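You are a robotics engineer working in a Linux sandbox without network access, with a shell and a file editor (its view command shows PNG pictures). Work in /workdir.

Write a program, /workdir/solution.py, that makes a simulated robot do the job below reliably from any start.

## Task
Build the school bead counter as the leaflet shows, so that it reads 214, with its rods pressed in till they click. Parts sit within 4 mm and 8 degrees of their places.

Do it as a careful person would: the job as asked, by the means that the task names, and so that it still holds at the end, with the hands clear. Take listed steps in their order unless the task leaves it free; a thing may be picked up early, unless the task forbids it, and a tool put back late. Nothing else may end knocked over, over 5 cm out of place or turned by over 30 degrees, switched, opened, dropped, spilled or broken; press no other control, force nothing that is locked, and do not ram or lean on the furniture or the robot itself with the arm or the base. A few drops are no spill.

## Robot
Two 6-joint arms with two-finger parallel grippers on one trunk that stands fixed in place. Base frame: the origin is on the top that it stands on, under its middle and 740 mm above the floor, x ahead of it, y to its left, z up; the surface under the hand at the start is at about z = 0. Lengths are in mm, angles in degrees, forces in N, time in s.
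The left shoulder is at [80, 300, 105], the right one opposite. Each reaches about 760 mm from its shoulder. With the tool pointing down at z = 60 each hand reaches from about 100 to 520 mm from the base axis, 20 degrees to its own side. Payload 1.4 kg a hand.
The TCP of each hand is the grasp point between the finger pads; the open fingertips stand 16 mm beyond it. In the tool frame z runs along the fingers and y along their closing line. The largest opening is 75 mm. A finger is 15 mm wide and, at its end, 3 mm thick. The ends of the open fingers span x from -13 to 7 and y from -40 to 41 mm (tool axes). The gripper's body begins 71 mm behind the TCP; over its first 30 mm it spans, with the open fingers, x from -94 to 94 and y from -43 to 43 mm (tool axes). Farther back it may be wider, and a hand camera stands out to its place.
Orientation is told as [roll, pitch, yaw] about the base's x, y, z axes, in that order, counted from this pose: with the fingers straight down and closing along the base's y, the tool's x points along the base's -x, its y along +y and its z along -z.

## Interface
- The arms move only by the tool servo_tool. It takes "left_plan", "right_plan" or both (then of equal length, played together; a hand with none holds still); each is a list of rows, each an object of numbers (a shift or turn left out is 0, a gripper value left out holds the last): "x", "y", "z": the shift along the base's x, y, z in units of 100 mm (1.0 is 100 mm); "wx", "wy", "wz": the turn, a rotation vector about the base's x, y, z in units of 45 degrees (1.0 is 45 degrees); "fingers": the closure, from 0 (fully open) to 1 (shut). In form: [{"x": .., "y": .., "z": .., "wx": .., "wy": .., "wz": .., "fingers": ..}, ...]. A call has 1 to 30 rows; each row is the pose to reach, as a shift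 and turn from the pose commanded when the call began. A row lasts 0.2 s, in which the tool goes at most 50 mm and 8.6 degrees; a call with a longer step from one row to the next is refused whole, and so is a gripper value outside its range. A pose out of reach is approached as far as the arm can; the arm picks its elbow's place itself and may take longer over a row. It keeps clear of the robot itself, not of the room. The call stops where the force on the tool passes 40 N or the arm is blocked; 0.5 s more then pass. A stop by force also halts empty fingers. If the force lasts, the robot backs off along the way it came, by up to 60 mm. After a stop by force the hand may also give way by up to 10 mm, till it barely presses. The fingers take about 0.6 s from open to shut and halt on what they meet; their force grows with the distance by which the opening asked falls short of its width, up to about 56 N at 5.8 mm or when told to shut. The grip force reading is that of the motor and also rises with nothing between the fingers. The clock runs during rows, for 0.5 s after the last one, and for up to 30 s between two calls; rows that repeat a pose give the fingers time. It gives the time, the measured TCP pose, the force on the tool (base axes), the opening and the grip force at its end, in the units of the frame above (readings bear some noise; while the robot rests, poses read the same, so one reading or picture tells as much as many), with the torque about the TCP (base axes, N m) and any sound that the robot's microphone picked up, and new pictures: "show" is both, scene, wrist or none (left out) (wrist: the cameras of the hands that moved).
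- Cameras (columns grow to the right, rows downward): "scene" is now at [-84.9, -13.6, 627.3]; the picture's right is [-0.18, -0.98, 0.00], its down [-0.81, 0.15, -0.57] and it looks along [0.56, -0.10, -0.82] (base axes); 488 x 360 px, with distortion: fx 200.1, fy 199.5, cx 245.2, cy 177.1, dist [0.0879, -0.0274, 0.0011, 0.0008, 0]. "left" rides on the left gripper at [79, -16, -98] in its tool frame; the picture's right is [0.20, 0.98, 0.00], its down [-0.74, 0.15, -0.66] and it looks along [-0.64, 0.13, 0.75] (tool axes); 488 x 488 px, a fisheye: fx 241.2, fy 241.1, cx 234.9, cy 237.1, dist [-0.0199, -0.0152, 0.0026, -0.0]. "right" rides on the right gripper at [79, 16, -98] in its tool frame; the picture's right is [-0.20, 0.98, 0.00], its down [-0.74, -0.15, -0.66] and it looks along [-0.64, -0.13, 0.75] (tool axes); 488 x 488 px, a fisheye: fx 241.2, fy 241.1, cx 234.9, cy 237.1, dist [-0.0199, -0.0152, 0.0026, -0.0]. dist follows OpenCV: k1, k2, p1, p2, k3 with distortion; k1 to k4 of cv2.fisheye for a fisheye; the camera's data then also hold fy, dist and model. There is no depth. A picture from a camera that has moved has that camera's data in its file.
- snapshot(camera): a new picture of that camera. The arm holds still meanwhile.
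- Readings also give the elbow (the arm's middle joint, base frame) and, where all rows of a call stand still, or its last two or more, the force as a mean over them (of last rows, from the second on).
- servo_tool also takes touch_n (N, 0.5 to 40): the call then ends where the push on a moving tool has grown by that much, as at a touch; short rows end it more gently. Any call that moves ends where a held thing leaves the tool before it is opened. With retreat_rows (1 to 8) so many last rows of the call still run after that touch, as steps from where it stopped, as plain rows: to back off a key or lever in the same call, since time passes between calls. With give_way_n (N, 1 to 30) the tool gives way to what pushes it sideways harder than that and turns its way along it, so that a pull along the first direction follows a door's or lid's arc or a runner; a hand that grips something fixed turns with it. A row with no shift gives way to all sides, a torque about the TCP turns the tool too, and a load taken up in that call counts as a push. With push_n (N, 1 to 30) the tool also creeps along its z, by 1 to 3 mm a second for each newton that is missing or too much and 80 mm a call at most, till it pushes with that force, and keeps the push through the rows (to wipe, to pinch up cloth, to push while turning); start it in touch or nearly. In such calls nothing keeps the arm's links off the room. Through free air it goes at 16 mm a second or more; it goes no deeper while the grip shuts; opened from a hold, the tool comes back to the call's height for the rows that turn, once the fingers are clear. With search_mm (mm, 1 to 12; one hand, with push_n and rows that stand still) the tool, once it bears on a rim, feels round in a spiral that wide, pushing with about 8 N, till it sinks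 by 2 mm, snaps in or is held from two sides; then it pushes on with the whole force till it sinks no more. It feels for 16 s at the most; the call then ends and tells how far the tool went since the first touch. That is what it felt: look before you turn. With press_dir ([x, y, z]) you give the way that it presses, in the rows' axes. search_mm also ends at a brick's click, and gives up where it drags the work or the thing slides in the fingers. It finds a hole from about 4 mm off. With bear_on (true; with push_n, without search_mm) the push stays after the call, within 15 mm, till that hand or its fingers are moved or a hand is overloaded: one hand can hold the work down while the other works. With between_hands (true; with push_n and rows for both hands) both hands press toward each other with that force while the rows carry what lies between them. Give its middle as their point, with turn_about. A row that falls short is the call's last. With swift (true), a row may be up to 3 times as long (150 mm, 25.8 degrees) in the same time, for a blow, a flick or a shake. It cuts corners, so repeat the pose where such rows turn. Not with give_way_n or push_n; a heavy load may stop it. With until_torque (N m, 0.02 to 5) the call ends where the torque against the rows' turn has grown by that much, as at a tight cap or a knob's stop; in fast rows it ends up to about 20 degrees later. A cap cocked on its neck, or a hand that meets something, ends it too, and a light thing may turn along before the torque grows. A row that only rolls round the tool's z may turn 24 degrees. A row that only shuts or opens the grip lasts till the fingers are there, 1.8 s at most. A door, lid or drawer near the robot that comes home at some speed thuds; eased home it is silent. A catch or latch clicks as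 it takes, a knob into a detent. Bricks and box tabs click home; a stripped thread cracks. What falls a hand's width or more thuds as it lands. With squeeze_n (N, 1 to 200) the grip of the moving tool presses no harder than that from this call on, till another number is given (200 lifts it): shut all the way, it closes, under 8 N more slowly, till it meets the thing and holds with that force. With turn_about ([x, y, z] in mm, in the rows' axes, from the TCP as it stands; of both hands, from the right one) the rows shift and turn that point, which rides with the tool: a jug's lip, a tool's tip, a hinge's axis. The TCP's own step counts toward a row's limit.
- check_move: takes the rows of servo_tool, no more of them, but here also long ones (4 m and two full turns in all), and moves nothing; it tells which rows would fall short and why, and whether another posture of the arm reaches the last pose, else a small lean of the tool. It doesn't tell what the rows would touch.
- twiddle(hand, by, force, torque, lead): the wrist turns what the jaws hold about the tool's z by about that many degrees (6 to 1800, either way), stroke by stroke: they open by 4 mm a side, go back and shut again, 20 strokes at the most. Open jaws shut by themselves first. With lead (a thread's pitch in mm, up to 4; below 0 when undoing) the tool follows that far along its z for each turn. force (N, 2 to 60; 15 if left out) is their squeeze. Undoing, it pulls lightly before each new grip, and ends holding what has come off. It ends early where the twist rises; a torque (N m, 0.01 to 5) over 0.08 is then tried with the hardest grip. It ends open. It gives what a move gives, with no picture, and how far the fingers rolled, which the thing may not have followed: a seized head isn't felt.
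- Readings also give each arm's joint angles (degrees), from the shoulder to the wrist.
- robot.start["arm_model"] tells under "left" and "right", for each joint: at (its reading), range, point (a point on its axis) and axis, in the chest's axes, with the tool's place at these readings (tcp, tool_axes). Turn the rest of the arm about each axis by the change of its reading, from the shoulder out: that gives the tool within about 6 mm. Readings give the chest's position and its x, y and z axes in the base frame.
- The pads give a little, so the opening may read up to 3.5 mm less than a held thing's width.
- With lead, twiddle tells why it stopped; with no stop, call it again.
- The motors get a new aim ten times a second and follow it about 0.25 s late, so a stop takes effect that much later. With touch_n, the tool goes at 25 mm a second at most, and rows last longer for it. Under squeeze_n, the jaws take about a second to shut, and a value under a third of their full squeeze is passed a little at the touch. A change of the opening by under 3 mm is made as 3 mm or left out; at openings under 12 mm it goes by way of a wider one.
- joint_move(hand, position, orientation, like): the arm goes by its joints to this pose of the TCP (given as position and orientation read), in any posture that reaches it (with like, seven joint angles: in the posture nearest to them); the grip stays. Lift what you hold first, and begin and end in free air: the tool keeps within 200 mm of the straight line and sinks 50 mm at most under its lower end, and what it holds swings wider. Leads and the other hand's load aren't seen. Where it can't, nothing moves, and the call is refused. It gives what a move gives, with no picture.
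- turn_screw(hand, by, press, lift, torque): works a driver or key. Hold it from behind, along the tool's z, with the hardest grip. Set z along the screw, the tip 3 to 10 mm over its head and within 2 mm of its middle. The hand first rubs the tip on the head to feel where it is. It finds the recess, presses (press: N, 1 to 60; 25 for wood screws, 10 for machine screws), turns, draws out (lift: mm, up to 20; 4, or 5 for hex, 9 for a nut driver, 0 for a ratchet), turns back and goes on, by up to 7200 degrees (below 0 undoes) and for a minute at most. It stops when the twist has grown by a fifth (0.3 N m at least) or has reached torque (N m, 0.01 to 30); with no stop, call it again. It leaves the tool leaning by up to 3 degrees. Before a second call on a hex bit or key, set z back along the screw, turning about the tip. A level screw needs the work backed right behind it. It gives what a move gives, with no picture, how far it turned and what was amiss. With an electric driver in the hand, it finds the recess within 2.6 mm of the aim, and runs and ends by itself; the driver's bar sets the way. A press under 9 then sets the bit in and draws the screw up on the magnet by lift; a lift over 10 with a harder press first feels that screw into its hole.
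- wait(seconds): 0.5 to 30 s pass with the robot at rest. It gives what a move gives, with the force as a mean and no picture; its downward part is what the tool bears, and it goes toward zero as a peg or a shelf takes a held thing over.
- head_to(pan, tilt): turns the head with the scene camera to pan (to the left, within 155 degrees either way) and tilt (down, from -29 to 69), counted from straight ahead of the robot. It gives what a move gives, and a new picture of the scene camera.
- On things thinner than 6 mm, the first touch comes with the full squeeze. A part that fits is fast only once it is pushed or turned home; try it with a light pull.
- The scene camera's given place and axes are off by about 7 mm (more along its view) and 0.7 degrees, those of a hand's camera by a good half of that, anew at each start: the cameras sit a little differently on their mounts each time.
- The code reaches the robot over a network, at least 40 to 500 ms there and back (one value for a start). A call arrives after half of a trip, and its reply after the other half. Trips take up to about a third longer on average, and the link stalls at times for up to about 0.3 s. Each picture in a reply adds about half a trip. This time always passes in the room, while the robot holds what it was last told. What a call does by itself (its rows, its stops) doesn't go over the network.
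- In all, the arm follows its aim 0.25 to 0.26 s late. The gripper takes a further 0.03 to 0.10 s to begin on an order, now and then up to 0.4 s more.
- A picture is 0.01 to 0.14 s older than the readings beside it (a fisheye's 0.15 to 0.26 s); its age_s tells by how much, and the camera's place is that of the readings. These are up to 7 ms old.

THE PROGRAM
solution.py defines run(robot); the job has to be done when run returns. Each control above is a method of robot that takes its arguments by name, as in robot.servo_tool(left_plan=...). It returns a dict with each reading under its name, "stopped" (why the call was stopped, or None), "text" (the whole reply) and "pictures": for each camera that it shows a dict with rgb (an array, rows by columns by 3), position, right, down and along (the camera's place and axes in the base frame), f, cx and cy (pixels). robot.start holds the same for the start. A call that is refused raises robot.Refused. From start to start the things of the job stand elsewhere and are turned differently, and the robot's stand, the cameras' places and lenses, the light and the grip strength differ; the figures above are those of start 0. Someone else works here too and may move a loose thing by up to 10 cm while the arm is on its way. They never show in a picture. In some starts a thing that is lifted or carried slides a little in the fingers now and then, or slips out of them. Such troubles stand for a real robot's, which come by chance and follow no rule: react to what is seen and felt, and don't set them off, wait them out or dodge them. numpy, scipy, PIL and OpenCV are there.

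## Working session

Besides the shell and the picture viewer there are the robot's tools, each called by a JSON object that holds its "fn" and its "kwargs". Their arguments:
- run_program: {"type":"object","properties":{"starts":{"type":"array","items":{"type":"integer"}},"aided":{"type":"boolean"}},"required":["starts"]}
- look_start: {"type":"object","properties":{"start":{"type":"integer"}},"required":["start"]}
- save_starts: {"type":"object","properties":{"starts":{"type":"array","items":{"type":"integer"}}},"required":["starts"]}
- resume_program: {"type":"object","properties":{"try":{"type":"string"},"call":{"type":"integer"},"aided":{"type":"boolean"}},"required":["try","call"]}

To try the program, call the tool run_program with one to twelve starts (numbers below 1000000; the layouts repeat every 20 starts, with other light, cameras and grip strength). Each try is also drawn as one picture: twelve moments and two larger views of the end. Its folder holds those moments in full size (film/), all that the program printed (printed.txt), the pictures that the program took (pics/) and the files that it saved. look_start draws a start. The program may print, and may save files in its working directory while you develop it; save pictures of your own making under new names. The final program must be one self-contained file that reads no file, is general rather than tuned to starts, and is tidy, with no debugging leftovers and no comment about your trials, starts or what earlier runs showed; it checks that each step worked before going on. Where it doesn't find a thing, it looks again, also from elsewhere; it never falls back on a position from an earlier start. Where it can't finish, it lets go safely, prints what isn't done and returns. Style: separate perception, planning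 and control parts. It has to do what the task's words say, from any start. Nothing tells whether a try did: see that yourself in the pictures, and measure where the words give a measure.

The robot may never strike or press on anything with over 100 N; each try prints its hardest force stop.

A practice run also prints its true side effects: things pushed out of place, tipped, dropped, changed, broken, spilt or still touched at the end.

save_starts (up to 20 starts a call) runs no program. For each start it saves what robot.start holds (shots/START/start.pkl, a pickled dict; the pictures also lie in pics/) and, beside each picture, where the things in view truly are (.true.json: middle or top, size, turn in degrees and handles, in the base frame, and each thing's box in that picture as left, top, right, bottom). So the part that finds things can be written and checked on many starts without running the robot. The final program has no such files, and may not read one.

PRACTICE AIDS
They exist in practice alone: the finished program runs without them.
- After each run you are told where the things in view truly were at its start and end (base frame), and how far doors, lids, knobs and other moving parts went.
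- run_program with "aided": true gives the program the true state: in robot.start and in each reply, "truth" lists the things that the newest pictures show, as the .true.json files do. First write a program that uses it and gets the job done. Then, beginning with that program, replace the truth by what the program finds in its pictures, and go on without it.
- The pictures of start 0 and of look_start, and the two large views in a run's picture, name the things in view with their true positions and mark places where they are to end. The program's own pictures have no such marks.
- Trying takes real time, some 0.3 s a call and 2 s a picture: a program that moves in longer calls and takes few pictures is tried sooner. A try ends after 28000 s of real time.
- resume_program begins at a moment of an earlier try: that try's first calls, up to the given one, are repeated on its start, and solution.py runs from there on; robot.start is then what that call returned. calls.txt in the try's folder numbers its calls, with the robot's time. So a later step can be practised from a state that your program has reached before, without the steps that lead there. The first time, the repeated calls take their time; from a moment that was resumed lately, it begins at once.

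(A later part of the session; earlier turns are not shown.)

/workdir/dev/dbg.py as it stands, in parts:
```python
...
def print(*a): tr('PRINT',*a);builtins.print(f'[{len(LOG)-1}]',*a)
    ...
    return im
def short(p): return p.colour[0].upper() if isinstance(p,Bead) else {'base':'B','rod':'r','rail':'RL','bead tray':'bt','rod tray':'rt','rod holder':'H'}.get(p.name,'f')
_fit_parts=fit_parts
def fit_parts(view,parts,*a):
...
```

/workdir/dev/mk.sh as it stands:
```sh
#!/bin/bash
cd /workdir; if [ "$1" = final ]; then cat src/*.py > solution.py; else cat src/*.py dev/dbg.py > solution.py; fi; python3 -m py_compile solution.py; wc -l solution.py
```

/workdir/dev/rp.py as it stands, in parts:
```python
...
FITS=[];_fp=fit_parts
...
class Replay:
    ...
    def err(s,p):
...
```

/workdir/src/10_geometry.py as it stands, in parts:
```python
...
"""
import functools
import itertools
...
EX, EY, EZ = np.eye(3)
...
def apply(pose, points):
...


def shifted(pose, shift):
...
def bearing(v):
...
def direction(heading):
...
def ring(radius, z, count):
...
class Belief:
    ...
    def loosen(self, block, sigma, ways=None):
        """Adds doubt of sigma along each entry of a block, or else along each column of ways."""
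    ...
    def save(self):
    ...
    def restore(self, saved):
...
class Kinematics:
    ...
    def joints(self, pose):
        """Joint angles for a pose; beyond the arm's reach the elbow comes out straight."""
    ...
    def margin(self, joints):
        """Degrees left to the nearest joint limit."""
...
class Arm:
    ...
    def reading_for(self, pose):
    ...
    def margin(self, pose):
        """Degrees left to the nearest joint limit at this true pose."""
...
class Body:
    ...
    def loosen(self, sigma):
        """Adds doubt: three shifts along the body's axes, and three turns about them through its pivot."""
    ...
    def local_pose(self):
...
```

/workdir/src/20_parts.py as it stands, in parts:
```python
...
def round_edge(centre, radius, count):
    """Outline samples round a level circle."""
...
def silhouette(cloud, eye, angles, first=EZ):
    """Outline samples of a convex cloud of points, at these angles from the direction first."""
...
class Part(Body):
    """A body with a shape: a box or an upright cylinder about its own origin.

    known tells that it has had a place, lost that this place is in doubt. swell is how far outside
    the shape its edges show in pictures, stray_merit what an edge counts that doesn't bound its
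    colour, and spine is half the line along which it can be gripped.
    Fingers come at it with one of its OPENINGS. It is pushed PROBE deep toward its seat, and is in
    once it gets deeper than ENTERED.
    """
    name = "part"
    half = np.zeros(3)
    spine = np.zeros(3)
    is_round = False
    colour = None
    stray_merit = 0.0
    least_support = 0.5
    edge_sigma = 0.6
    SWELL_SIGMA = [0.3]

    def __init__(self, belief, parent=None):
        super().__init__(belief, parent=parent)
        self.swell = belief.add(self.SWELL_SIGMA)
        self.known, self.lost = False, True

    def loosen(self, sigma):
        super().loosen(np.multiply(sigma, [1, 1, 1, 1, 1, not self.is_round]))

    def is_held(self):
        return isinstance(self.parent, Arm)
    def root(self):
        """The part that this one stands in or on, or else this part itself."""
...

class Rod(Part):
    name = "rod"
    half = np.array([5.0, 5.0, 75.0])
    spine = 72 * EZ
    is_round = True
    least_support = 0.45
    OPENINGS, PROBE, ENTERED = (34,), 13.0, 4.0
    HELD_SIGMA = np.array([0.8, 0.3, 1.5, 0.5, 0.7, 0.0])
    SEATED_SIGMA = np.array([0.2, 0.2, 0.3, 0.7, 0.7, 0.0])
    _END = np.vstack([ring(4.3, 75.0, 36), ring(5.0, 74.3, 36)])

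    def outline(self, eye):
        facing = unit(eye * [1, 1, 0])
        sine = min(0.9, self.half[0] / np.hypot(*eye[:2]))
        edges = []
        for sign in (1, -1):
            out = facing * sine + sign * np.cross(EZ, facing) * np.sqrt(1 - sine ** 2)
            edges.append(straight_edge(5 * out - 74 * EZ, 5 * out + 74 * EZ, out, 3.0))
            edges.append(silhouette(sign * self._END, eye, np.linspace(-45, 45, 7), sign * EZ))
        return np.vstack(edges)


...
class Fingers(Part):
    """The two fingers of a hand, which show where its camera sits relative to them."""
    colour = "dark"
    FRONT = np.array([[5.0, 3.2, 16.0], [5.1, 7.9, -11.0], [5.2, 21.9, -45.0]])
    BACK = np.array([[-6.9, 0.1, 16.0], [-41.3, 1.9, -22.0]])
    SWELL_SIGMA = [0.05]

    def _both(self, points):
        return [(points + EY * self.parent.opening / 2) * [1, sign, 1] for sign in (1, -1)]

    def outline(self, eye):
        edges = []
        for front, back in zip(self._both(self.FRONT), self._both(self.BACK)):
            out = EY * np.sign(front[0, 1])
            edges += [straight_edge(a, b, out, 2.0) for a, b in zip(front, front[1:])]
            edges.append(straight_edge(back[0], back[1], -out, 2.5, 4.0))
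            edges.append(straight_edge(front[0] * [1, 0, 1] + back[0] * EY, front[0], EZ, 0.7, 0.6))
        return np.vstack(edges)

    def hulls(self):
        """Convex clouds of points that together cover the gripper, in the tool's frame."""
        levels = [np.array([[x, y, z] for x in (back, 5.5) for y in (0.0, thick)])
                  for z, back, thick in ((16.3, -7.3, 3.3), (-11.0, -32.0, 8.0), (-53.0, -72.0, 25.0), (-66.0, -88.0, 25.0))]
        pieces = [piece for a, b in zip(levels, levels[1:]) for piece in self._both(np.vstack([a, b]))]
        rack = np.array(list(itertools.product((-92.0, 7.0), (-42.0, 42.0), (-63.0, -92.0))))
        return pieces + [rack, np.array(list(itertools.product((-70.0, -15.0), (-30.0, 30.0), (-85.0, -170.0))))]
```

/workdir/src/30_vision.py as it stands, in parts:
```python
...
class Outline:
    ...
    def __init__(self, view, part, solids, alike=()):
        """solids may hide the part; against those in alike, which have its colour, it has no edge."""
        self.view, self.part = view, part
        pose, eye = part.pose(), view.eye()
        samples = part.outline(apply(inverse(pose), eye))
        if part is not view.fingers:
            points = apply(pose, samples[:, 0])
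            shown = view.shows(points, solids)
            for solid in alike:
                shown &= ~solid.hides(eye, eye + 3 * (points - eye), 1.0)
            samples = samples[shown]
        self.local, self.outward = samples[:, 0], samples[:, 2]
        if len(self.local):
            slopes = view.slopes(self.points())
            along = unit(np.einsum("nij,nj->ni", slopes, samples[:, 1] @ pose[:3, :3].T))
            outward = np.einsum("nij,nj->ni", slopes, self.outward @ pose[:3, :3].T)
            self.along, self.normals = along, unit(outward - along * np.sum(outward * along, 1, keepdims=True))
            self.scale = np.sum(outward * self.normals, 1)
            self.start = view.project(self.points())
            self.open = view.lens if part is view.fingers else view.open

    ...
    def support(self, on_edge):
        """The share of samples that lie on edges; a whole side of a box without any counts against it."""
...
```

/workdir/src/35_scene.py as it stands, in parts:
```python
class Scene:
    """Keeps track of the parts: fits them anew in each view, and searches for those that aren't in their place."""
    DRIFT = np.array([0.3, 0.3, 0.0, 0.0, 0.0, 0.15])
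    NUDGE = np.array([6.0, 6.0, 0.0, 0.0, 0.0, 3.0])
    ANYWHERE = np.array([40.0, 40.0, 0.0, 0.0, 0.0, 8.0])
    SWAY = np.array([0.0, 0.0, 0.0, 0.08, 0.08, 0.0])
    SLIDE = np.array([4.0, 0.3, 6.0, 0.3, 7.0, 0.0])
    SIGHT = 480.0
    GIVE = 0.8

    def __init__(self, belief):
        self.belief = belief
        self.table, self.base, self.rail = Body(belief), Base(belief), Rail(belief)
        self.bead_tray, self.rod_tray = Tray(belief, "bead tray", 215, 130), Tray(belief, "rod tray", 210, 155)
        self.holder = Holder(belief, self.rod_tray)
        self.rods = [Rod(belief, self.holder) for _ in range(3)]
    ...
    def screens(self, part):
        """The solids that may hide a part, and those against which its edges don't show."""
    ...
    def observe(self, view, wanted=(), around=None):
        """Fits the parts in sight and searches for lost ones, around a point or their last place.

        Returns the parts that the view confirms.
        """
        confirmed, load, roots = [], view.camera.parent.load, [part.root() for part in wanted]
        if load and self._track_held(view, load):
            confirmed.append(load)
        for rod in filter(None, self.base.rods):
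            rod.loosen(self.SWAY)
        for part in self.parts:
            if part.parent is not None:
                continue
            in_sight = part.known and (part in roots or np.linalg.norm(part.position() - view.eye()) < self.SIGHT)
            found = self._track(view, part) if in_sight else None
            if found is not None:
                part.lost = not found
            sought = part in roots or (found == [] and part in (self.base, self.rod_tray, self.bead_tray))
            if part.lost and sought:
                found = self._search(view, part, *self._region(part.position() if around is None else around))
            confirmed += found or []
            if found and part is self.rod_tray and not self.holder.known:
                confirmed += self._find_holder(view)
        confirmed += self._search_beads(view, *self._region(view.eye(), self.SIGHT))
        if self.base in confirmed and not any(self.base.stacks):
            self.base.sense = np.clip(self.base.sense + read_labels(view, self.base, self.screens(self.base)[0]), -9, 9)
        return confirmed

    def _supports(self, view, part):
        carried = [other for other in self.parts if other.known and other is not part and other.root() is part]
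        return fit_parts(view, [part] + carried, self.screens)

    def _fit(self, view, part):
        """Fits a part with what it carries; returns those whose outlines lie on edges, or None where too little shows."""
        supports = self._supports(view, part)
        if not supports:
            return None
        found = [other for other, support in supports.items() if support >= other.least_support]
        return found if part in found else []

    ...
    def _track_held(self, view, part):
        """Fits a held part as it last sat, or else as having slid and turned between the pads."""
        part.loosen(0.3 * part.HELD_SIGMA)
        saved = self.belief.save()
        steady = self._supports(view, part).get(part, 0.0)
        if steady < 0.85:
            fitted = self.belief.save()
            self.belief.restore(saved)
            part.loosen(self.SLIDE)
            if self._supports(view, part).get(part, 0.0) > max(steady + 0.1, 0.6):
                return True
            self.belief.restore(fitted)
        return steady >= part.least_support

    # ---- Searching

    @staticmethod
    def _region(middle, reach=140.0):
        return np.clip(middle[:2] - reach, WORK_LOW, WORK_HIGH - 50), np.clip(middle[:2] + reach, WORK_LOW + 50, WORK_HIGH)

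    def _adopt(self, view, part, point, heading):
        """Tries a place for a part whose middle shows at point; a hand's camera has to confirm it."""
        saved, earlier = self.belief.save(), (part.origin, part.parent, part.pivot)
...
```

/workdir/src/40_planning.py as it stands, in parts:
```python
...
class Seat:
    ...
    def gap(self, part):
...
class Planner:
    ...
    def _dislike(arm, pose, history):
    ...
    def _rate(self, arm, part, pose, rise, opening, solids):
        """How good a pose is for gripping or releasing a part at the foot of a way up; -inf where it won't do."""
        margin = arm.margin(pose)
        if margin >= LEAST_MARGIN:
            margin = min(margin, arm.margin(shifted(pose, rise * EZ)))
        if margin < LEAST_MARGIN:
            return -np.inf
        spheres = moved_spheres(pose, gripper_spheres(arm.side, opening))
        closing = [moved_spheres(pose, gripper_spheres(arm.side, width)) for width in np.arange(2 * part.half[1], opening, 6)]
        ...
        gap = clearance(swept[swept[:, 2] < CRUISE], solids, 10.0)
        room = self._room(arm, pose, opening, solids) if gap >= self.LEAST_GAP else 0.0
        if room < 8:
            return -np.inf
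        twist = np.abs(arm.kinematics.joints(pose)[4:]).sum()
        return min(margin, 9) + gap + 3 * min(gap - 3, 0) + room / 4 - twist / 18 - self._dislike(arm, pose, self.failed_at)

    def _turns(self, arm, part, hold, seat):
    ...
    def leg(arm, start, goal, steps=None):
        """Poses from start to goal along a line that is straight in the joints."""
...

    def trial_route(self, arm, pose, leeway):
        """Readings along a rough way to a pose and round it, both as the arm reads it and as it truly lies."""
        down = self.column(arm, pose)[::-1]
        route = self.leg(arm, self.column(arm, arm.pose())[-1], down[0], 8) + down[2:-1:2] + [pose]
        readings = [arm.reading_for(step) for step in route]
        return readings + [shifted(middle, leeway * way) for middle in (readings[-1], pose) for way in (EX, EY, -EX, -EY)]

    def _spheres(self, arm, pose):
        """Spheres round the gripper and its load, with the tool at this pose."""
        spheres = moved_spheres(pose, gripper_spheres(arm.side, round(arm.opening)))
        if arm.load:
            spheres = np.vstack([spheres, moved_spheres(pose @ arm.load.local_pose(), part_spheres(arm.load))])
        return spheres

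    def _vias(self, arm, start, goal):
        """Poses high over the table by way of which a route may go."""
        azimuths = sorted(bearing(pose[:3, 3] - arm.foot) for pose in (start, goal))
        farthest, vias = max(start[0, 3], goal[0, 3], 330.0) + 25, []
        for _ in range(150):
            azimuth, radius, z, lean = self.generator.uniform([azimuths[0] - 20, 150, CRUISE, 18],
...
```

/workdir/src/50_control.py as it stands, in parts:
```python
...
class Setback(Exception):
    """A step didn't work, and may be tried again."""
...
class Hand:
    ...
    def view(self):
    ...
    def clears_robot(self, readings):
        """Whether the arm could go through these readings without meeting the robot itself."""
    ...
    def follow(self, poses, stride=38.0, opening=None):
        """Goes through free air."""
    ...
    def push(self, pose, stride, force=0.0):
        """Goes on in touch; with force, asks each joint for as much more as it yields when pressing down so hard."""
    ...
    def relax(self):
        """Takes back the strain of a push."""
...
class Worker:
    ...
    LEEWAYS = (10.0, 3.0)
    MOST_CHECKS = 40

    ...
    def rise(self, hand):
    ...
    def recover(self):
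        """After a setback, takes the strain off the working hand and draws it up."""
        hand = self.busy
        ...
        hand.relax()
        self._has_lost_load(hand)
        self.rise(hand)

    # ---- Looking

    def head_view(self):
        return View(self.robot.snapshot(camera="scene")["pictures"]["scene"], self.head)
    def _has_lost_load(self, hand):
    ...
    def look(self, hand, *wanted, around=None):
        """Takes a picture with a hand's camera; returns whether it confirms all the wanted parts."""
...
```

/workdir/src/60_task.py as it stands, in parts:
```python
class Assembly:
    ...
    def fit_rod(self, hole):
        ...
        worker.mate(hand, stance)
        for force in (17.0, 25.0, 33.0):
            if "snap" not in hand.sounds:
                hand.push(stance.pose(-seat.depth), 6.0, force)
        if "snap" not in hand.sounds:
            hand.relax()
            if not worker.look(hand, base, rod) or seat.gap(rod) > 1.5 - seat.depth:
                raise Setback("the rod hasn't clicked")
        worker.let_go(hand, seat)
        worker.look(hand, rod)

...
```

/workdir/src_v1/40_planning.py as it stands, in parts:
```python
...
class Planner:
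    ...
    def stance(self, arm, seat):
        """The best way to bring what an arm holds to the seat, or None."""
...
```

```bash
cd /workdir; cp -r src /tmp/src_013; python3 - <<'EOF'
import re
def sub(f,a,b,n=1):
    s=open(f).read();assert s.count(a)==n,(f,a,s.count(a));open(f,'w').write(s.replace(a,b))
P,V,S,PL,C,T=['src/%s.py'%n for n in('20_parts','30_vision','35_scene','40_planning','50_control','60_task')]
sub(P,'''    colour, and spine is half the line along which it can be gripped.
''','''    colour, and spine is half the line along which it can be gripped. features are further shapes
    that show while it is held.
''')
sub(P,'''    is_round = False
    colour = None
''','''    is_round = False
    in_gripper = False
    features = ()
    colour = None
''')
sub(P,'''    SWELL_SIGMA = [0.3]

''','''    SWELL_SIGMA = [0.3]
    SLIDE_SIGMA = np.array([4.0, 0.3, 6.0, 0.3, 7.0, 0.0])

''')
sub(P,'''class Rod(Part):
    name = "rod"
''','''class RodTop(Part):
    """The far rim of a held rod's upper end, which shows dark against the gap between the fingers."""
    in_gripper = True
    colour = "dark"
    SWELL_SIGMA = [0.2]

    def outline(self, eye):
        rim = round_edge(Rod.half[2] * EZ, 4.3, 96)
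        across = self.parent.local_pose()[1, :3]
        aside = rim[:, 0] * [1, 1, 0] @ across * np.sign(apply(self.parent.local_pose(), eye)[1])
        rim = rim[(rim[:, 2] @ eye < 0) & (aside > 0) & (aside < 3.3)]
        rim[:, 2] = EZ
        return rim


class Rod(Part):
    name = "rod"
''')
sub(P,'''    SEATED_SIGMA = np.array([0.2, 0.2, 0.3, 0.7, 0.7, 0.0])
    _END = np.vstack([ring(4.3, 75.0, 36), ring(5.0, 74.3, 36)])
''','''    SLIDE_SIGMA = np.array([1.5, 0.3, 6.0, 0.3, 5.0, 0.0])
    SEATED_SIGMA = np.array([0.2, 0.2, 0.3, 0.7, 0.7, 0.0])
    _END = np.vstack([ring(4.3, 75.0, 36), ring(5.0, 74.3, 36)])

    def __init__(self, belief, holder):
        super().__init__(belief, holder)
        self.features = (RodTop(belief, self),)
''')
sub(P,'''    colour = "dark"
    FRONT =''','''    in_gripper = True
    colour = "dark"
    FRONT =''')
sub(V,"if part is not view.fingers:","if not part.in_gripper:")
sub(V,"view.lens if part is view.fingers else view.open","view.lens if part.in_gripper else view.open")
sub(S,'''    SLIDE = np.array([4.0, 0.3, 6.0, 0.3, 7.0, 0.0])
''','')
sub(S,'''        if load and self._track_held(view, load):
            confirmed.append(load)
''','''        if load:
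            self._track_held(view, load)
''')
sub(S,'''    def _supports(self, view, part):
        carried = [other for other in self.parts if other.known and other is not part and other.root() is part]
        return fit_parts(view, [part] + carried, self.screens)

''','')
sub(S,'''        supports = self._supports(view, part)
''','''        carried = [other for other in self.parts if other.known and other is not part and other.root() is part]
        supports = fit_parts(view, [part] + carried, self.screens)
''')
s=open(S).read();a=s.index('        part.loosen(0.3 * part.HELD_SIGMA)');b=s.index('    # ---- Searching')
open(S,'w').write(s[:a]+'''        def support():
            return min(fit_parts(view, [part, *part.features], self.screens).values(), default=0.0)

        part.loosen(0.3 * part.HELD_SIGMA)
        saved = self.belief.save()
        steady = support()
        if steady < 0.85:
            fitted = self.belief.save()
            self.belief.restore(saved)
            part.loosen(part.SLIDE_SIGMA)
            if support() <= max(steady + 0.1, 0.6):
                self.belief.restore(fitted)

'''+s[b:])
# click
sub(T,'''        for force in (17.0, 25.0, 33.0):
            if "snap" not in hand.sounds:
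                hand.push(stance.pose(-seat.depth), 6.0, force)
        if "snap" not in hand.sounds:
            hand.relax()
            if not worker.look(hand, base, rod) or seat.gap(rod) > 1.5 - seat.depth:
                raise Setback("the rod hasn't clicked")
''','''        for force in (17.0, 25.0, 33.0):
            if "snap" not in hand.sounds:
                with contextlib.suppress(Setback):
                    hand.push(stance.pose(-seat.depth), 6.0, force)
        if "snap" not in hand.sounds:
            raise Setback("the rod hasn't clicked")
''')
sub('src/10_geometry.py','import functools','import contextlib\nimport functools')
# trial route
s=open(PL).read();a=s.index('    def trial_route');b=s.index('    def _spheres')
open(PL,'w').write(s[:a]+'''    def trial_route(self, arm, pose, leeway):
        """Readings along a rough way to a pose, with its last stretch also moved by leeway to each side."""
        column = self.column(arm, pose)
        way = self.leg(arm, self.column(arm, arm.pose())[-1], column[-1], 6) + column[-3:4:-2]
        stretch = [arm.reading_for(step) for step in column[4:2:-1] + [shifted(pose, 18 * EZ), pose]]
        readings = [arm.reading_for(step) for step in way]
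        for side, order in ((EX, 1), (EY, -1), (-EX, -1), (-EY, 1)):
            readings += [shifted(step, leeway * side) for step in stretch[::order]]
        readings += [shifted(pose, leeway * side) for side in (EX, EY, -EX, -EY)]
        return [reading for reading in readings if arm.kinematics.margin(arm.kinematics.joints(reading)) > 0.5]

    def ways_up(self, arm):
        """Yields the column over a hand, and then columns that begin with a step away from the arm's foot."""
        pose = arm.pose()
        yield self.column(arm, pose)
        for length, turn in itertools.product((15, 30), (0, 45, -45, 90, -90)):
            yield self.column(arm, shifted(pose, length * direction(bearing(pose[:3, 3] - arm.foot) + turn)))

'''+s[b:])
sub(PL,"(EX, 1), (EY, -1), (-EX, -1), (-EY, 1)","(EX, 1), (EY, -1), (-EX, 1), (-EY, -1)")
sub(PL,'''        if room < 8:
            return -np.inf
        twist = np.abs(arm.kinematics.joints(pose)[4:]).sum()
        return min(margin, 9) + gap + 3 * min(gap - 3, 0) + room / 4 - twist / 18 - self._dislike(arm, pose, self.failed_at)
''','''        dislike = self._dislike(arm, pose, self.failed_at)
        if room < 8 or dislike > 20:
            return -np.inf
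        twist = np.abs(arm.kinematics.joints(pose)[4:]).sum()
        return min(margin, 9) + gap + 3 * min(gap - 3, 0) + room / 4 - twist / 18 - dislike
''')
sub(C,"MOST_CHECKS = 40","MOST_CHECKS = 100")
sub(C,'''        self._has_lost_load(hand)
        self.rise(hand)
''','''        self._has_lost_load(hand)
        for column in self.planner.ways_up(hand.arm):
            if hand.clears_robot([hand.arm.reading_for(pose) for pose in column]):
                hand.follow(column)
                return
''')
sub(C,'"""After a setback, takes the strain off the working hand and draws it up."""','"""After a setback, takes the strain off the working hand and draws it up, round the robot\'s body if need be."""')
EOF
sed -i "s/'rod holder':'H'}/'rod holder':'H','part':'t'}/" dev/dbg.py dev/rp.py; dev/mk.sh; cd dev; python3 rp.py 013_start39 20 57; python3 rp.py 013_start43 76 99
```

```text
2435 solution.py
[23] r*96/t99 B!30 B99 bt91 R99 R88 Y75 G88 G99 G98 | B e[3.7 3.5 0. ] | r e[ 3.6  4.7 -3.1] [ 0.3 -0.1  2.9 -0.2 -1.1  0.1]
[25] r*95/t99 B94 bt95 R99 R81 Y72 G88 G98 G98 | B e[3.1 2.9 0. ] | r e[ 3.3  4.9 -0.9] [ 0.3 -0.2  2.9 -0.2 -1.2  0. ]
[27] r*84/t99 r*89/t99 B97 bt89 R99 R85 Y78 G90 G83 G94 G94 | B e[2.9 2.6 0. ] | r e[ 3.5  4.9 -2. ] [ 0.4 -0.2  2.8 -0.2 -1.2  0.1]
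[34] entered
[38] released
[40] B98/r95 bt91 R99 R90 Y77 G96 G99 G99 | r e[ 1.8  2.1 -0. ] [-0.8  0.1 -0.  -0.1 -0.6  0. ]
[44] rt84/H97/r76/r49 RL99 | rt e[-2.1 -2.3 -8.5]
[46] rt85/H98/r89/r!43 RL99 | rt e[-2.3 -2.2 -8.5]
[48] grasped
[52] r*78/t99 r*92/t99 B99 bt92 rt99/H99 R99 R92 Y78 G94 G94 | B e[-0.7  0.6  0. ] | r e[-0.4 -0.9  0.6] [ 1.2 -0.2 -0.3 -0.1 -1.5  0. ]
[54] r*92/t99 B99/r90 bt92 rt99/H99 R99 R92 Y78 G94 G92 | B e[-1.   0.7  0. ] | r e[-1.  -0.8  2.5] [ 1.5  0.1 -0.6 -0.2 -1.6  0. ]
[56] r*94/t99 B98/r94 bt89 rt99/H99 R99 R90 Y77 G85 G94 G92 | B e[-1.   0.5  0. ] | r e[-1.7 -1.   1.8] [ 2.   0.2 -0.9 -0.2 -1.6  0. ]
[76] grasped
[80] r*79/t99 r*94/t99 B94/r89/r85 bt93 R96 R98 Y65 G99 G99 G94 | B e[10.1  8.6  0. ] | r e[16.8 11.1  0.9] [-4.9 -1.3 -0.4  1.  -6.5 -0.2]
[82] r*87/t99 B91/r84/r93 bt91 rt99 R99 R98 Y70 G99 G96 G94 | B e[9.9 8.6 0. ] | r e[15.6 11.2  0.4] [-5.  -1.2  0.   1.  -6.  -0.2]
[85] r*91/t99 B93/r88/r93 bt90 rt99 R98 R99 Y70 G99 G94 G94 | B e[9.8 8.8 0. ] | r e[16.3 11.7  0.6] [-5.2 -1.2  0.5  1.  -5.7 -0.2]
[93] entered
[98] r*85/t99 B87/r94/r87 bt90 R99 R98 Y74 G96 G96 G98 | B e[9.7 9.1 0. ] | r e[13.7 11.3  3.6] [-1.3 -0.7 -4.3  1.4 -6.2 -0.3] | r e[13.7 11.3  3.6] [-1.3 -0.7 -4.3  1.4 -6.2 -0.3]
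```

```bash
cd /workdir; python3 - <<'EOF'
def sub(f,a,b,n=1):
    s=open(f).read();assert s.count(a)==n,(f,a,s.count(a));open(f,'w').write(s.replace(a,b))
P,V,S,PL,C,T=['src/%s.py'%n for n in('20_parts','30_vision','35_scene','40_planning','50_control','60_task')]
sub(P,'''class Rod(Part):
    name = "rod"
''','''class RodTip(Part):
    """The lower end of a held rod."""
    SWELL_SIGMA = [0.2]

    def outline(self, eye):
        return silhouette(-Rod.END, eye, np.linspace(-42, 42, 13), -EZ)


class Rod(Part):
    name = "rod"
''')
sub(P,"self.features = (RodTop(belief, self),)","self.features = (RodTop(belief, self), RodTip(belief, self))")
sub(P,"    _END = np","    END = np")
sub(P,"self._END","self.END")
sub(P,'''features are further shapes
    that show while it is held.''','''features, if it has any, tell
    better than its whole outline where it sits in the fingers.''')
sub(S,'''            return min(fit_parts(view, [part, *part.features], self.screens).values(), default=0.0)
''','''            supports = fit_parts(view, [part, *part.features], self._held_screens)
            return min((supports[shape] for shape in part.features or [part] if shape in supports), default=0.0)
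''')
sub(S,"self._held_screens","lambda shape: self.screens(part)")
EOF
cd dev; cat > z7.py <<'EOF'
from rp import *
from multiprocessing import Pool
def job(run):
    out=[];rp=Replay(run)
    for name,i,args,r in rp:
        if all(rp.sc.base.rods) or i>135: break
        if name=='observe':
            p=args[0].camera.parent.load
            if isinstance(p,Rod):
                e,b=rp.err(p),rp.err(rp.sc.base);h=rp.sc.belief.mean[p.block]
                out.append((i,[f for f in FITS if f.startswith('r*')],None if e is None or b is None else e-b,h))
    return run,out
runs=[os.path.basename(r) for r in sorted(glob.glob('/workdir/runs/'+sys.argv[1]+'_*'))]
with Pool(2) as P: R=P.map(job,runs)
pickle.dump(R,open('/tmp/z7.pkl','wb'));E=[]
for run,out in R:
    for i,f,e,h in out:
        if e is not None: E.append(e)
        if len(f)>1 or (e is not None and np.abs(e).max()>3): print(run,i,*f,e,h)
print(len(E),np.mean(E,0),np.std(E,0))
EOF
time OMP_NUM_THREADS=1 python3 z7.py '01[23]' | cut -c1-140
```

```text
012_start12 33 r*96/t99/t77 r*96/t99/t85 [-0.6  1.1 -0. ] [ 0.1  0.1 -0.3 -0.   0.   0. ]
012_start12 91 r*97/t99/t77 r*97/t99/t85 [-0.1 -0.9  0.8] [-0.2  0.1 -0.6 -0.   0.1  0. ]
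012_start14 96 r*94/t99/t85 r*94/t99/t92 [ 1.2  0.1 -0.7] [ 0.4 -0.1  0.3 -0.1  0.2  0. ]
012_start14 111 r*84/t99/t85 r*84/t99/t85 [ 0.3 -0.1 -0.4] [ 0.4 -0.1  0.  -0.3  0.1  0.1]
012_start15 25 r*91/t99/t85 r*91/t99/t92 [ 0.8  1.  -1.2] [ 0.1  0.3  0.6 -0.1 -0.1  0. ]
012_start15 56 r*94/t99/t85 r*93/t99/t85 [ 0.4 -0.3 -0.3] [-0.4  0.2  0.3  0.1  0.3 -0. ]
012_start15 80 r*84/t99/t62 r*86/t99/t62 [ 0.3 -0.5 -0.7] [-0.2 -0.   0.  -0.2  0.1  0. ]
012_start16 49 r*99/t99/t85 r*99/t99/t99 [ 0.5  0.6 -1.1] [-0.1  0.1  0.5  0.   0.  -0. ]
012_start16 79 r*94/t99/t85 r*96/t99/t92 [ 0.1  0.8 -0.4] [ 0.1  0.1 -0.2 -0.1  0.3  0. ]
012_start16 105 r*87/t92/t85 r*89/t85/t85 [ 0.9  0.4 -1. ] [-0.1 -0.3 -0.3  0.  -0.  -0. ]
012_start17 33 r*95/t99/t!46 r*92/t99/t69 [-0.1 -0.9 -0.7] [ 0.5 -0.   0.1 -0.1  0.4  0. ]
012_start18 90 r*92/t99/t85 r*92/t99/t85 [ 0.2 -0.5  0.3] [ 0.  -0.1  0.2 -0.   0.1  0. ]
012_start18 92 r*83/t77/t99 r*85/t54/t99 [ 0.1 -0.8  0.1] [ 0.  -0.1  0.1 -0.1  0.2  0. ]
012_start19 26 r*96/t99/t54 r*97/t99/t92 [ 0.9 -1.3 -0.1] [ 0.3  0.3  0.7 -0.1  0.7  0. ]
012_start20 113 r*93/t57/t99 r*96/t64/t99 [1.3 0.6 0.1] [ 0.1 -0.1 -0.4  0.2  0.2 -0. ]
012_start23 24 r*97/t99/t62 r*97/t99/t69 [ 1.   1.8 -0.3] [-0.2  0.   0.7  0.1 -0.1 -0. ]
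012_start23 49 r*99/t99/t69 r*99/t99/t69 [ 1.7  0.3 -1.1] [ 0.3  0.   0.2  0.   0.4 -0. ]
012_start23 51 r*96/t99/t54 r*97/t99/t99 [ 0.2 -0.4 -1. ] [ 1.4  0.3  0.2 -0.2  1.8  0.1]
012_start23 75 r*96/t99/t62 r*96/t99/t62 [ 1.9  1.  -1.5] [ 0.3 -0.1  0.6 -0.   0.1  0. ]
012_start27 33 r*99/t99/t85 r*99/t99/t85 [-1.1 -1.9  2.2] [-0.9  0.4 -1.4  0.2  0.5 -0. ]
012_start27 58 r*96/t99/t77 r*97/t99/t92 [-0.3 -0.6  0.1] [-0.2  0.1  0.6  0.   0.5 -0. ]
012_start27 85 r*96/t99/t85 r*97/t99/t85 [-0.1 -1.  -0.7] [ 0.1 -0.2  0.1  0.1  0.1 -0. ]
012_start6 27 r*94/t77/t99 r*96/t77/t99 [ 1.  -0.8 -1.6] [-0.1  0.1  3.  -0.  -0.8  0. ]
012_start6 30 r*97/t69/t92 r*96/t99/t92 [ 0.3 -1.5  0.7] [-0.1  0.1  0.5 -0.1  0.4  0. ]
012_start6 58 r*96/t99/t85 r*92/t85/t85 [ 0.6 -1.5 -0.6] [-0.1  0.1  0.1 -0.2  0.2  0. ]
012_start9 30 r*94/t99/t77 r*96/t99/t77 [ 0.8 -1.   1.4] [-0.3  0.2  0.  -0.  -0.   0. ]
013_start16 51 r*96/t99/t54 r*93/t99/t99 [-0.7 -1.  -1.2] [ 1.1  0.3  0.2 -0.2  1.3  0. ]
013_start16 77 r*94/t99/t!46 r*96/t99/t92 [ 0.5  0.3 -1.1] [ 0.4  0.2  0.4 -0.1  1.2  0. ]
013_start16 107 r*79/t93/t77 r*83/t93/t85 [ 0.3 -0.  -0.1] [ 0.3 -0.1 -1.2 -0.1  0.5  0. ]
013_start16 109 r*84/t93/t85 r*83/t99/t99 [-0.1  0.2 -0.6] [ 1.2 -0.  -0.6 -0.4  1.2  0.1]
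013_start19 24 r*95/t50/t99 r*95/t50/t99 [ 0.  -2.2 -1.2] [-0.3  0.3  1.3 -0.  -0.4  0. ]
013_start19 26 r*94/t50/t85 r*99/t99/t92 [-0.9 -2.7  1.3] [-0.   0.5 -1.1  0.   1.1 -0. ]
013_start21 34 r*97/t64/t99 r*97/t69/t99 [-0.1 -1.2  1. ] [ 0.4 -0.1  0.5 -0.1  0.1  0. ]
013_start21 56 r*84/t99/t85 r*84/t99/t85 [-0.7 -0.9  0.4] [ 0.1  0.   0.   0.   0.3 -0. ]
013_start21 58 r*83/t99/t77 r*83/t99/t77 [-0.2 -1.2 -0.4] [-0.   0.   0.1  0.1  0.2 -0. ]
013_start21 85 r*87/t54/t99 r*86/t57/t99 [-0.4 -0.8  0.3] [-0.2 -0.1 -0.3  0.   0.2 -0. ]
013_start22 45 r*96/t93/t85 r*94/t!46/t85 [1.1 1.1 0.1] [-0.1  0.2  0.4 -0.1  0.   0. ]
013_start22 48 r*97/t71/t99 r*97/t50/t99 [1.4 0.5 0.7] [-0.2  0.2  0.4 -0.   0.1  0. ]
013_start22 110 r*96/t99/t77 r*97/t99/t85 [ 0.4  0.1 -1.2] [ 0.3  0.2  0.2 -0.3  0.3  0.1]
013_start22 113 r*96/t71/t85 r*96/t71/t85 [ 0.8  0.7 -0.1] [-0.1  0.1  0.2 -0.2  0.1  0.1]
013_start23 49 r*97/t99/t77 r*97/t99/t77 [ 1.   0.4 -0.2] [ 0.3 -0.   0.2  0.   0.4 -0. ]
013_start23 74 r*99/t99/t85 r*99/t99/t85 [ 1.7  0.1 -0.5] [ 0.4 -0.   0.4 -0.1  0.4  0. ]
013_start24 59 r*92/t99/t77 r*90/t99/t77 [0.1 0.2 0.4] [ 0.3  0.1  0.  -0.2  0.3  0. ]
013_start24 86 r*93/t99/t69 r*97/t99/t85 [-0.1 -0.8  0.5] [ 0.9 -0.1 -0.4 -0.7  0.3  0.2]
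013_start25 65 r*90/t85/t77 r*93/t92/t77 [-1.3 -1.3 -0.2] [ 0.3  0.1  0.1 -0.   0.5  0. ]
013_start25 67 r*83/t77/t99 r*81/t69/t99 [-0.7 -1.1  0.7] [-0.1  0.1 -0.1  0.   0.3  0. ]
013_start25 95 r*87/t99/t77 r*91/t99/t69 [-1.4  0.4 -0.2] [-0.5  0.3  0.   0.1 -0.  -0. ]
013_start29 27 r*99/t99/t85 r*99/t99/t85 [ 2.  -0.1 -0.2] [ 0.   0.1  0.6 -0.  -0.1  0. ]
013_start29 29 r*93/t99/t54 r*92/t99/t99 [ 0.4 -0.9 -0.6] [ 1.2  0.4  0.4 -0.3  1.3  0.1]
013_start29 60 r*99/t77/t99 r*99/t85/t99 [ 0.8 -0.3  1. ] [ 0.   0.2 -1.1 -0.1  0.4  0. ]
013_start36 36 r*94/t99/t85 r*93/t99/t92 [0.9 0.3 0.2] [ 0.2  0.   0.4 -0.1 -0.2  0. ]
013_start36 38 r*93/t99/t62 r*96/t99/t99 [-0.1 -0.7 -0.9] [ 1.1  0.1  0.4 -0.3  1.   0.1]
013_start36 49 r*94/t99/t69 r*93/t99/t69 [ 0.3 -0.2 -0.7] [ 0.1 -0.   0.4 -0.2 -0.1  0. ]
013_start36 76 r*99/t99/t85 r*99/t99/t85 [ 0.6 -0.1 -0.1] [ 0.  -0.1 -0.4 -0.2  0.3  0.1]
013_start36 104 r*61/t99/t77 r*61/t99/t99 [ 0.1 -0.2 -1. ] [ 0.1  0.5  0.  -0.2  0.9  0. ]
013_start39 23 r*95/t99/t99 [-0.   1.3 -3.1] [ 0.2 -0.2  3.  -0.2 -1.2  0.1]
013_start39 25 r*95/t99/t54 r*95/t99/t54 [ 0.3  2.1 -0.9] [ 0.2 -0.2  3.  -0.2 -1.3  0. ]
013_start39 94 r*88/t99/t85 r*86/t99/t92 [ 1.5 -0.7  0.4] [-0.1  0.   1.  -0.1 -1.4  0. ]
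013_start43 55 r*96/t99/t85 r*96/t99/t85 [ 1.   1.2 -0.6] [ 0.  -0.  -0.1  0.1  0.4 -0. ]
013_start43 82 r*90/t99/t62 r*90/t99/t85 [ 0.5 -0.5 -1.2] [ 1.2 -0.1  0.5 -0.3  1.5  0.1]
013_start43 98 r*98/t99 [ 4.7  2.7 -2.1] [-0.3 -0.8  1.  -0.   2.6 -0. ]
013_start43 103 r*89/t99/t92 [ 3.   4.2 -1.9] [-0.1 -0.7  1.   0.1  2.7 -0. ]
013_start43 106 r*97/t99/t99 [ 3.7  4.  -2.7] [-0.5 -0.7  1.   0.2  2.6 -0.1]
013_start43 109 r*99/t99/t99 [ 3.2  4.3 -1.9] [-0.4 -0.7  1.   0.2  2.6 -0.1]
013_start43 116 r*94/t99 [ 3.9  5.9 -2.8] [-1.6 -0.8  2.   0.   3.  -0. ]
013_start43 121 r*90/t99/t69 r*89/t99/t77 [ 7.4  0.9 -1.9] [-1.6 -0.6  1.9 -0.2  2.9  0. ]
013_start43 123 r*76/t99 [ 6.8  0.1 -2.7] [-1.5 -0.6  2.1 -0.1  3.   0. ]
013_start43 126 r*84/t99 [ 6.5  0.8 -2.4] [-1.6 -0.6  1.9 -0.1  2.9  0. ]
013_start6 29 r*96/t77/t99 r*96/t77/t99 [ 1.6 -1.4 -1.9] [-0.3  0.1  2.8 -0.  -0.8  0. ]
013_start6 31 r*97/t64/t92 r*99/t69/t92 [ 0.7 -1.4 -2.1] [-0.1  0.1  2.9  0.1 -0.6 -0. ]
013_start6 33 r*94/t69/t85 r*96/t62/t92 [ 1.  -0.8 -2.6] [-0.1  0.1  2.9  0.1 -0.6 -0. ]
013_start6 60 r*93/t99/t69 r*93/t79/t85 [ 0.5 -1.   0.5] [-0.4  0.1 -0.9 -0.3  0.2  0.1]
013_start6 92 r*96/t99/t85 r*94/t79/t85 [ 1.2 -0.4 -0.6] [-0.2 -0.2 -0.2 -0.1 -0.   0. ]
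239 [ 0.7 -0.1 -0.3] [1.2 1.1 0.9]
real	5m9.991s
user	9m56.994s
sys	0m3.706s
```

```bash
cd /workdir; cat > dev/ed.py <<'EOF'
def sub(f,a,b,n=1):
    s=open(f).read();assert s.count(a)==n,(f,a,s.count(a));open(f,'w').write(s.replace(a,b))
def cut(f,a,b,new):
    s=open(f).read();assert s.count(a)==1,(f,a,s.count(a));i=s.index(a);j=s.index(b,i);open(f,'w').write(s[:i]+new+s[j:])
G,P,V,S,PL,C,T=['/workdir/src/%s.py'%n for n in('10_geometry','20_parts','30_vision','35_scene','40_planning','50_control','60_task')]
EOF
python3 - <<'EOF'
import sys;sys.path.insert(0,'dev')
from ed import *
sub(S,"if steady < 0.85:","if steady + part.slide_gain < 0.95:")
sub(S,"max(steady + 0.1, 0.6)","max(steady + part.slide_gain, 0.6)")
sub(P,'''    least_support = 0.5
''','''    least_support = 0.5
    slide_gain = 0.1
''')
sub(P,'''    least_support = 0.45
    OPENINGS, PROBE, ENTERED = (34,), 13.0, 4.0''','''    least_support = 0.45
    slide_gain = 0.45
    OPENINGS, PROBE, ENTERED = (34,), 13.0, 4.5''')
cut(P,'''    known tells that it has had a place''','''    name = "part"''','''    known tells that it has had a place, lost that this place is in doubt. swell is how far outside
    the shape its edges show in pictures, and stray_merit what an edge counts that doesn't bound its
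    colour. Fingers come at it along its spine, with one of its OPENINGS. It has slid in them if its
    features, or else its whole outline, then fit better by slide_gain. It is pushed PROBE deep
    toward its seat, and is in once it gets deeper than ENTERED.
    """
''')
EOF
dev/mk.sh
```

```text
2445 solution.py
```

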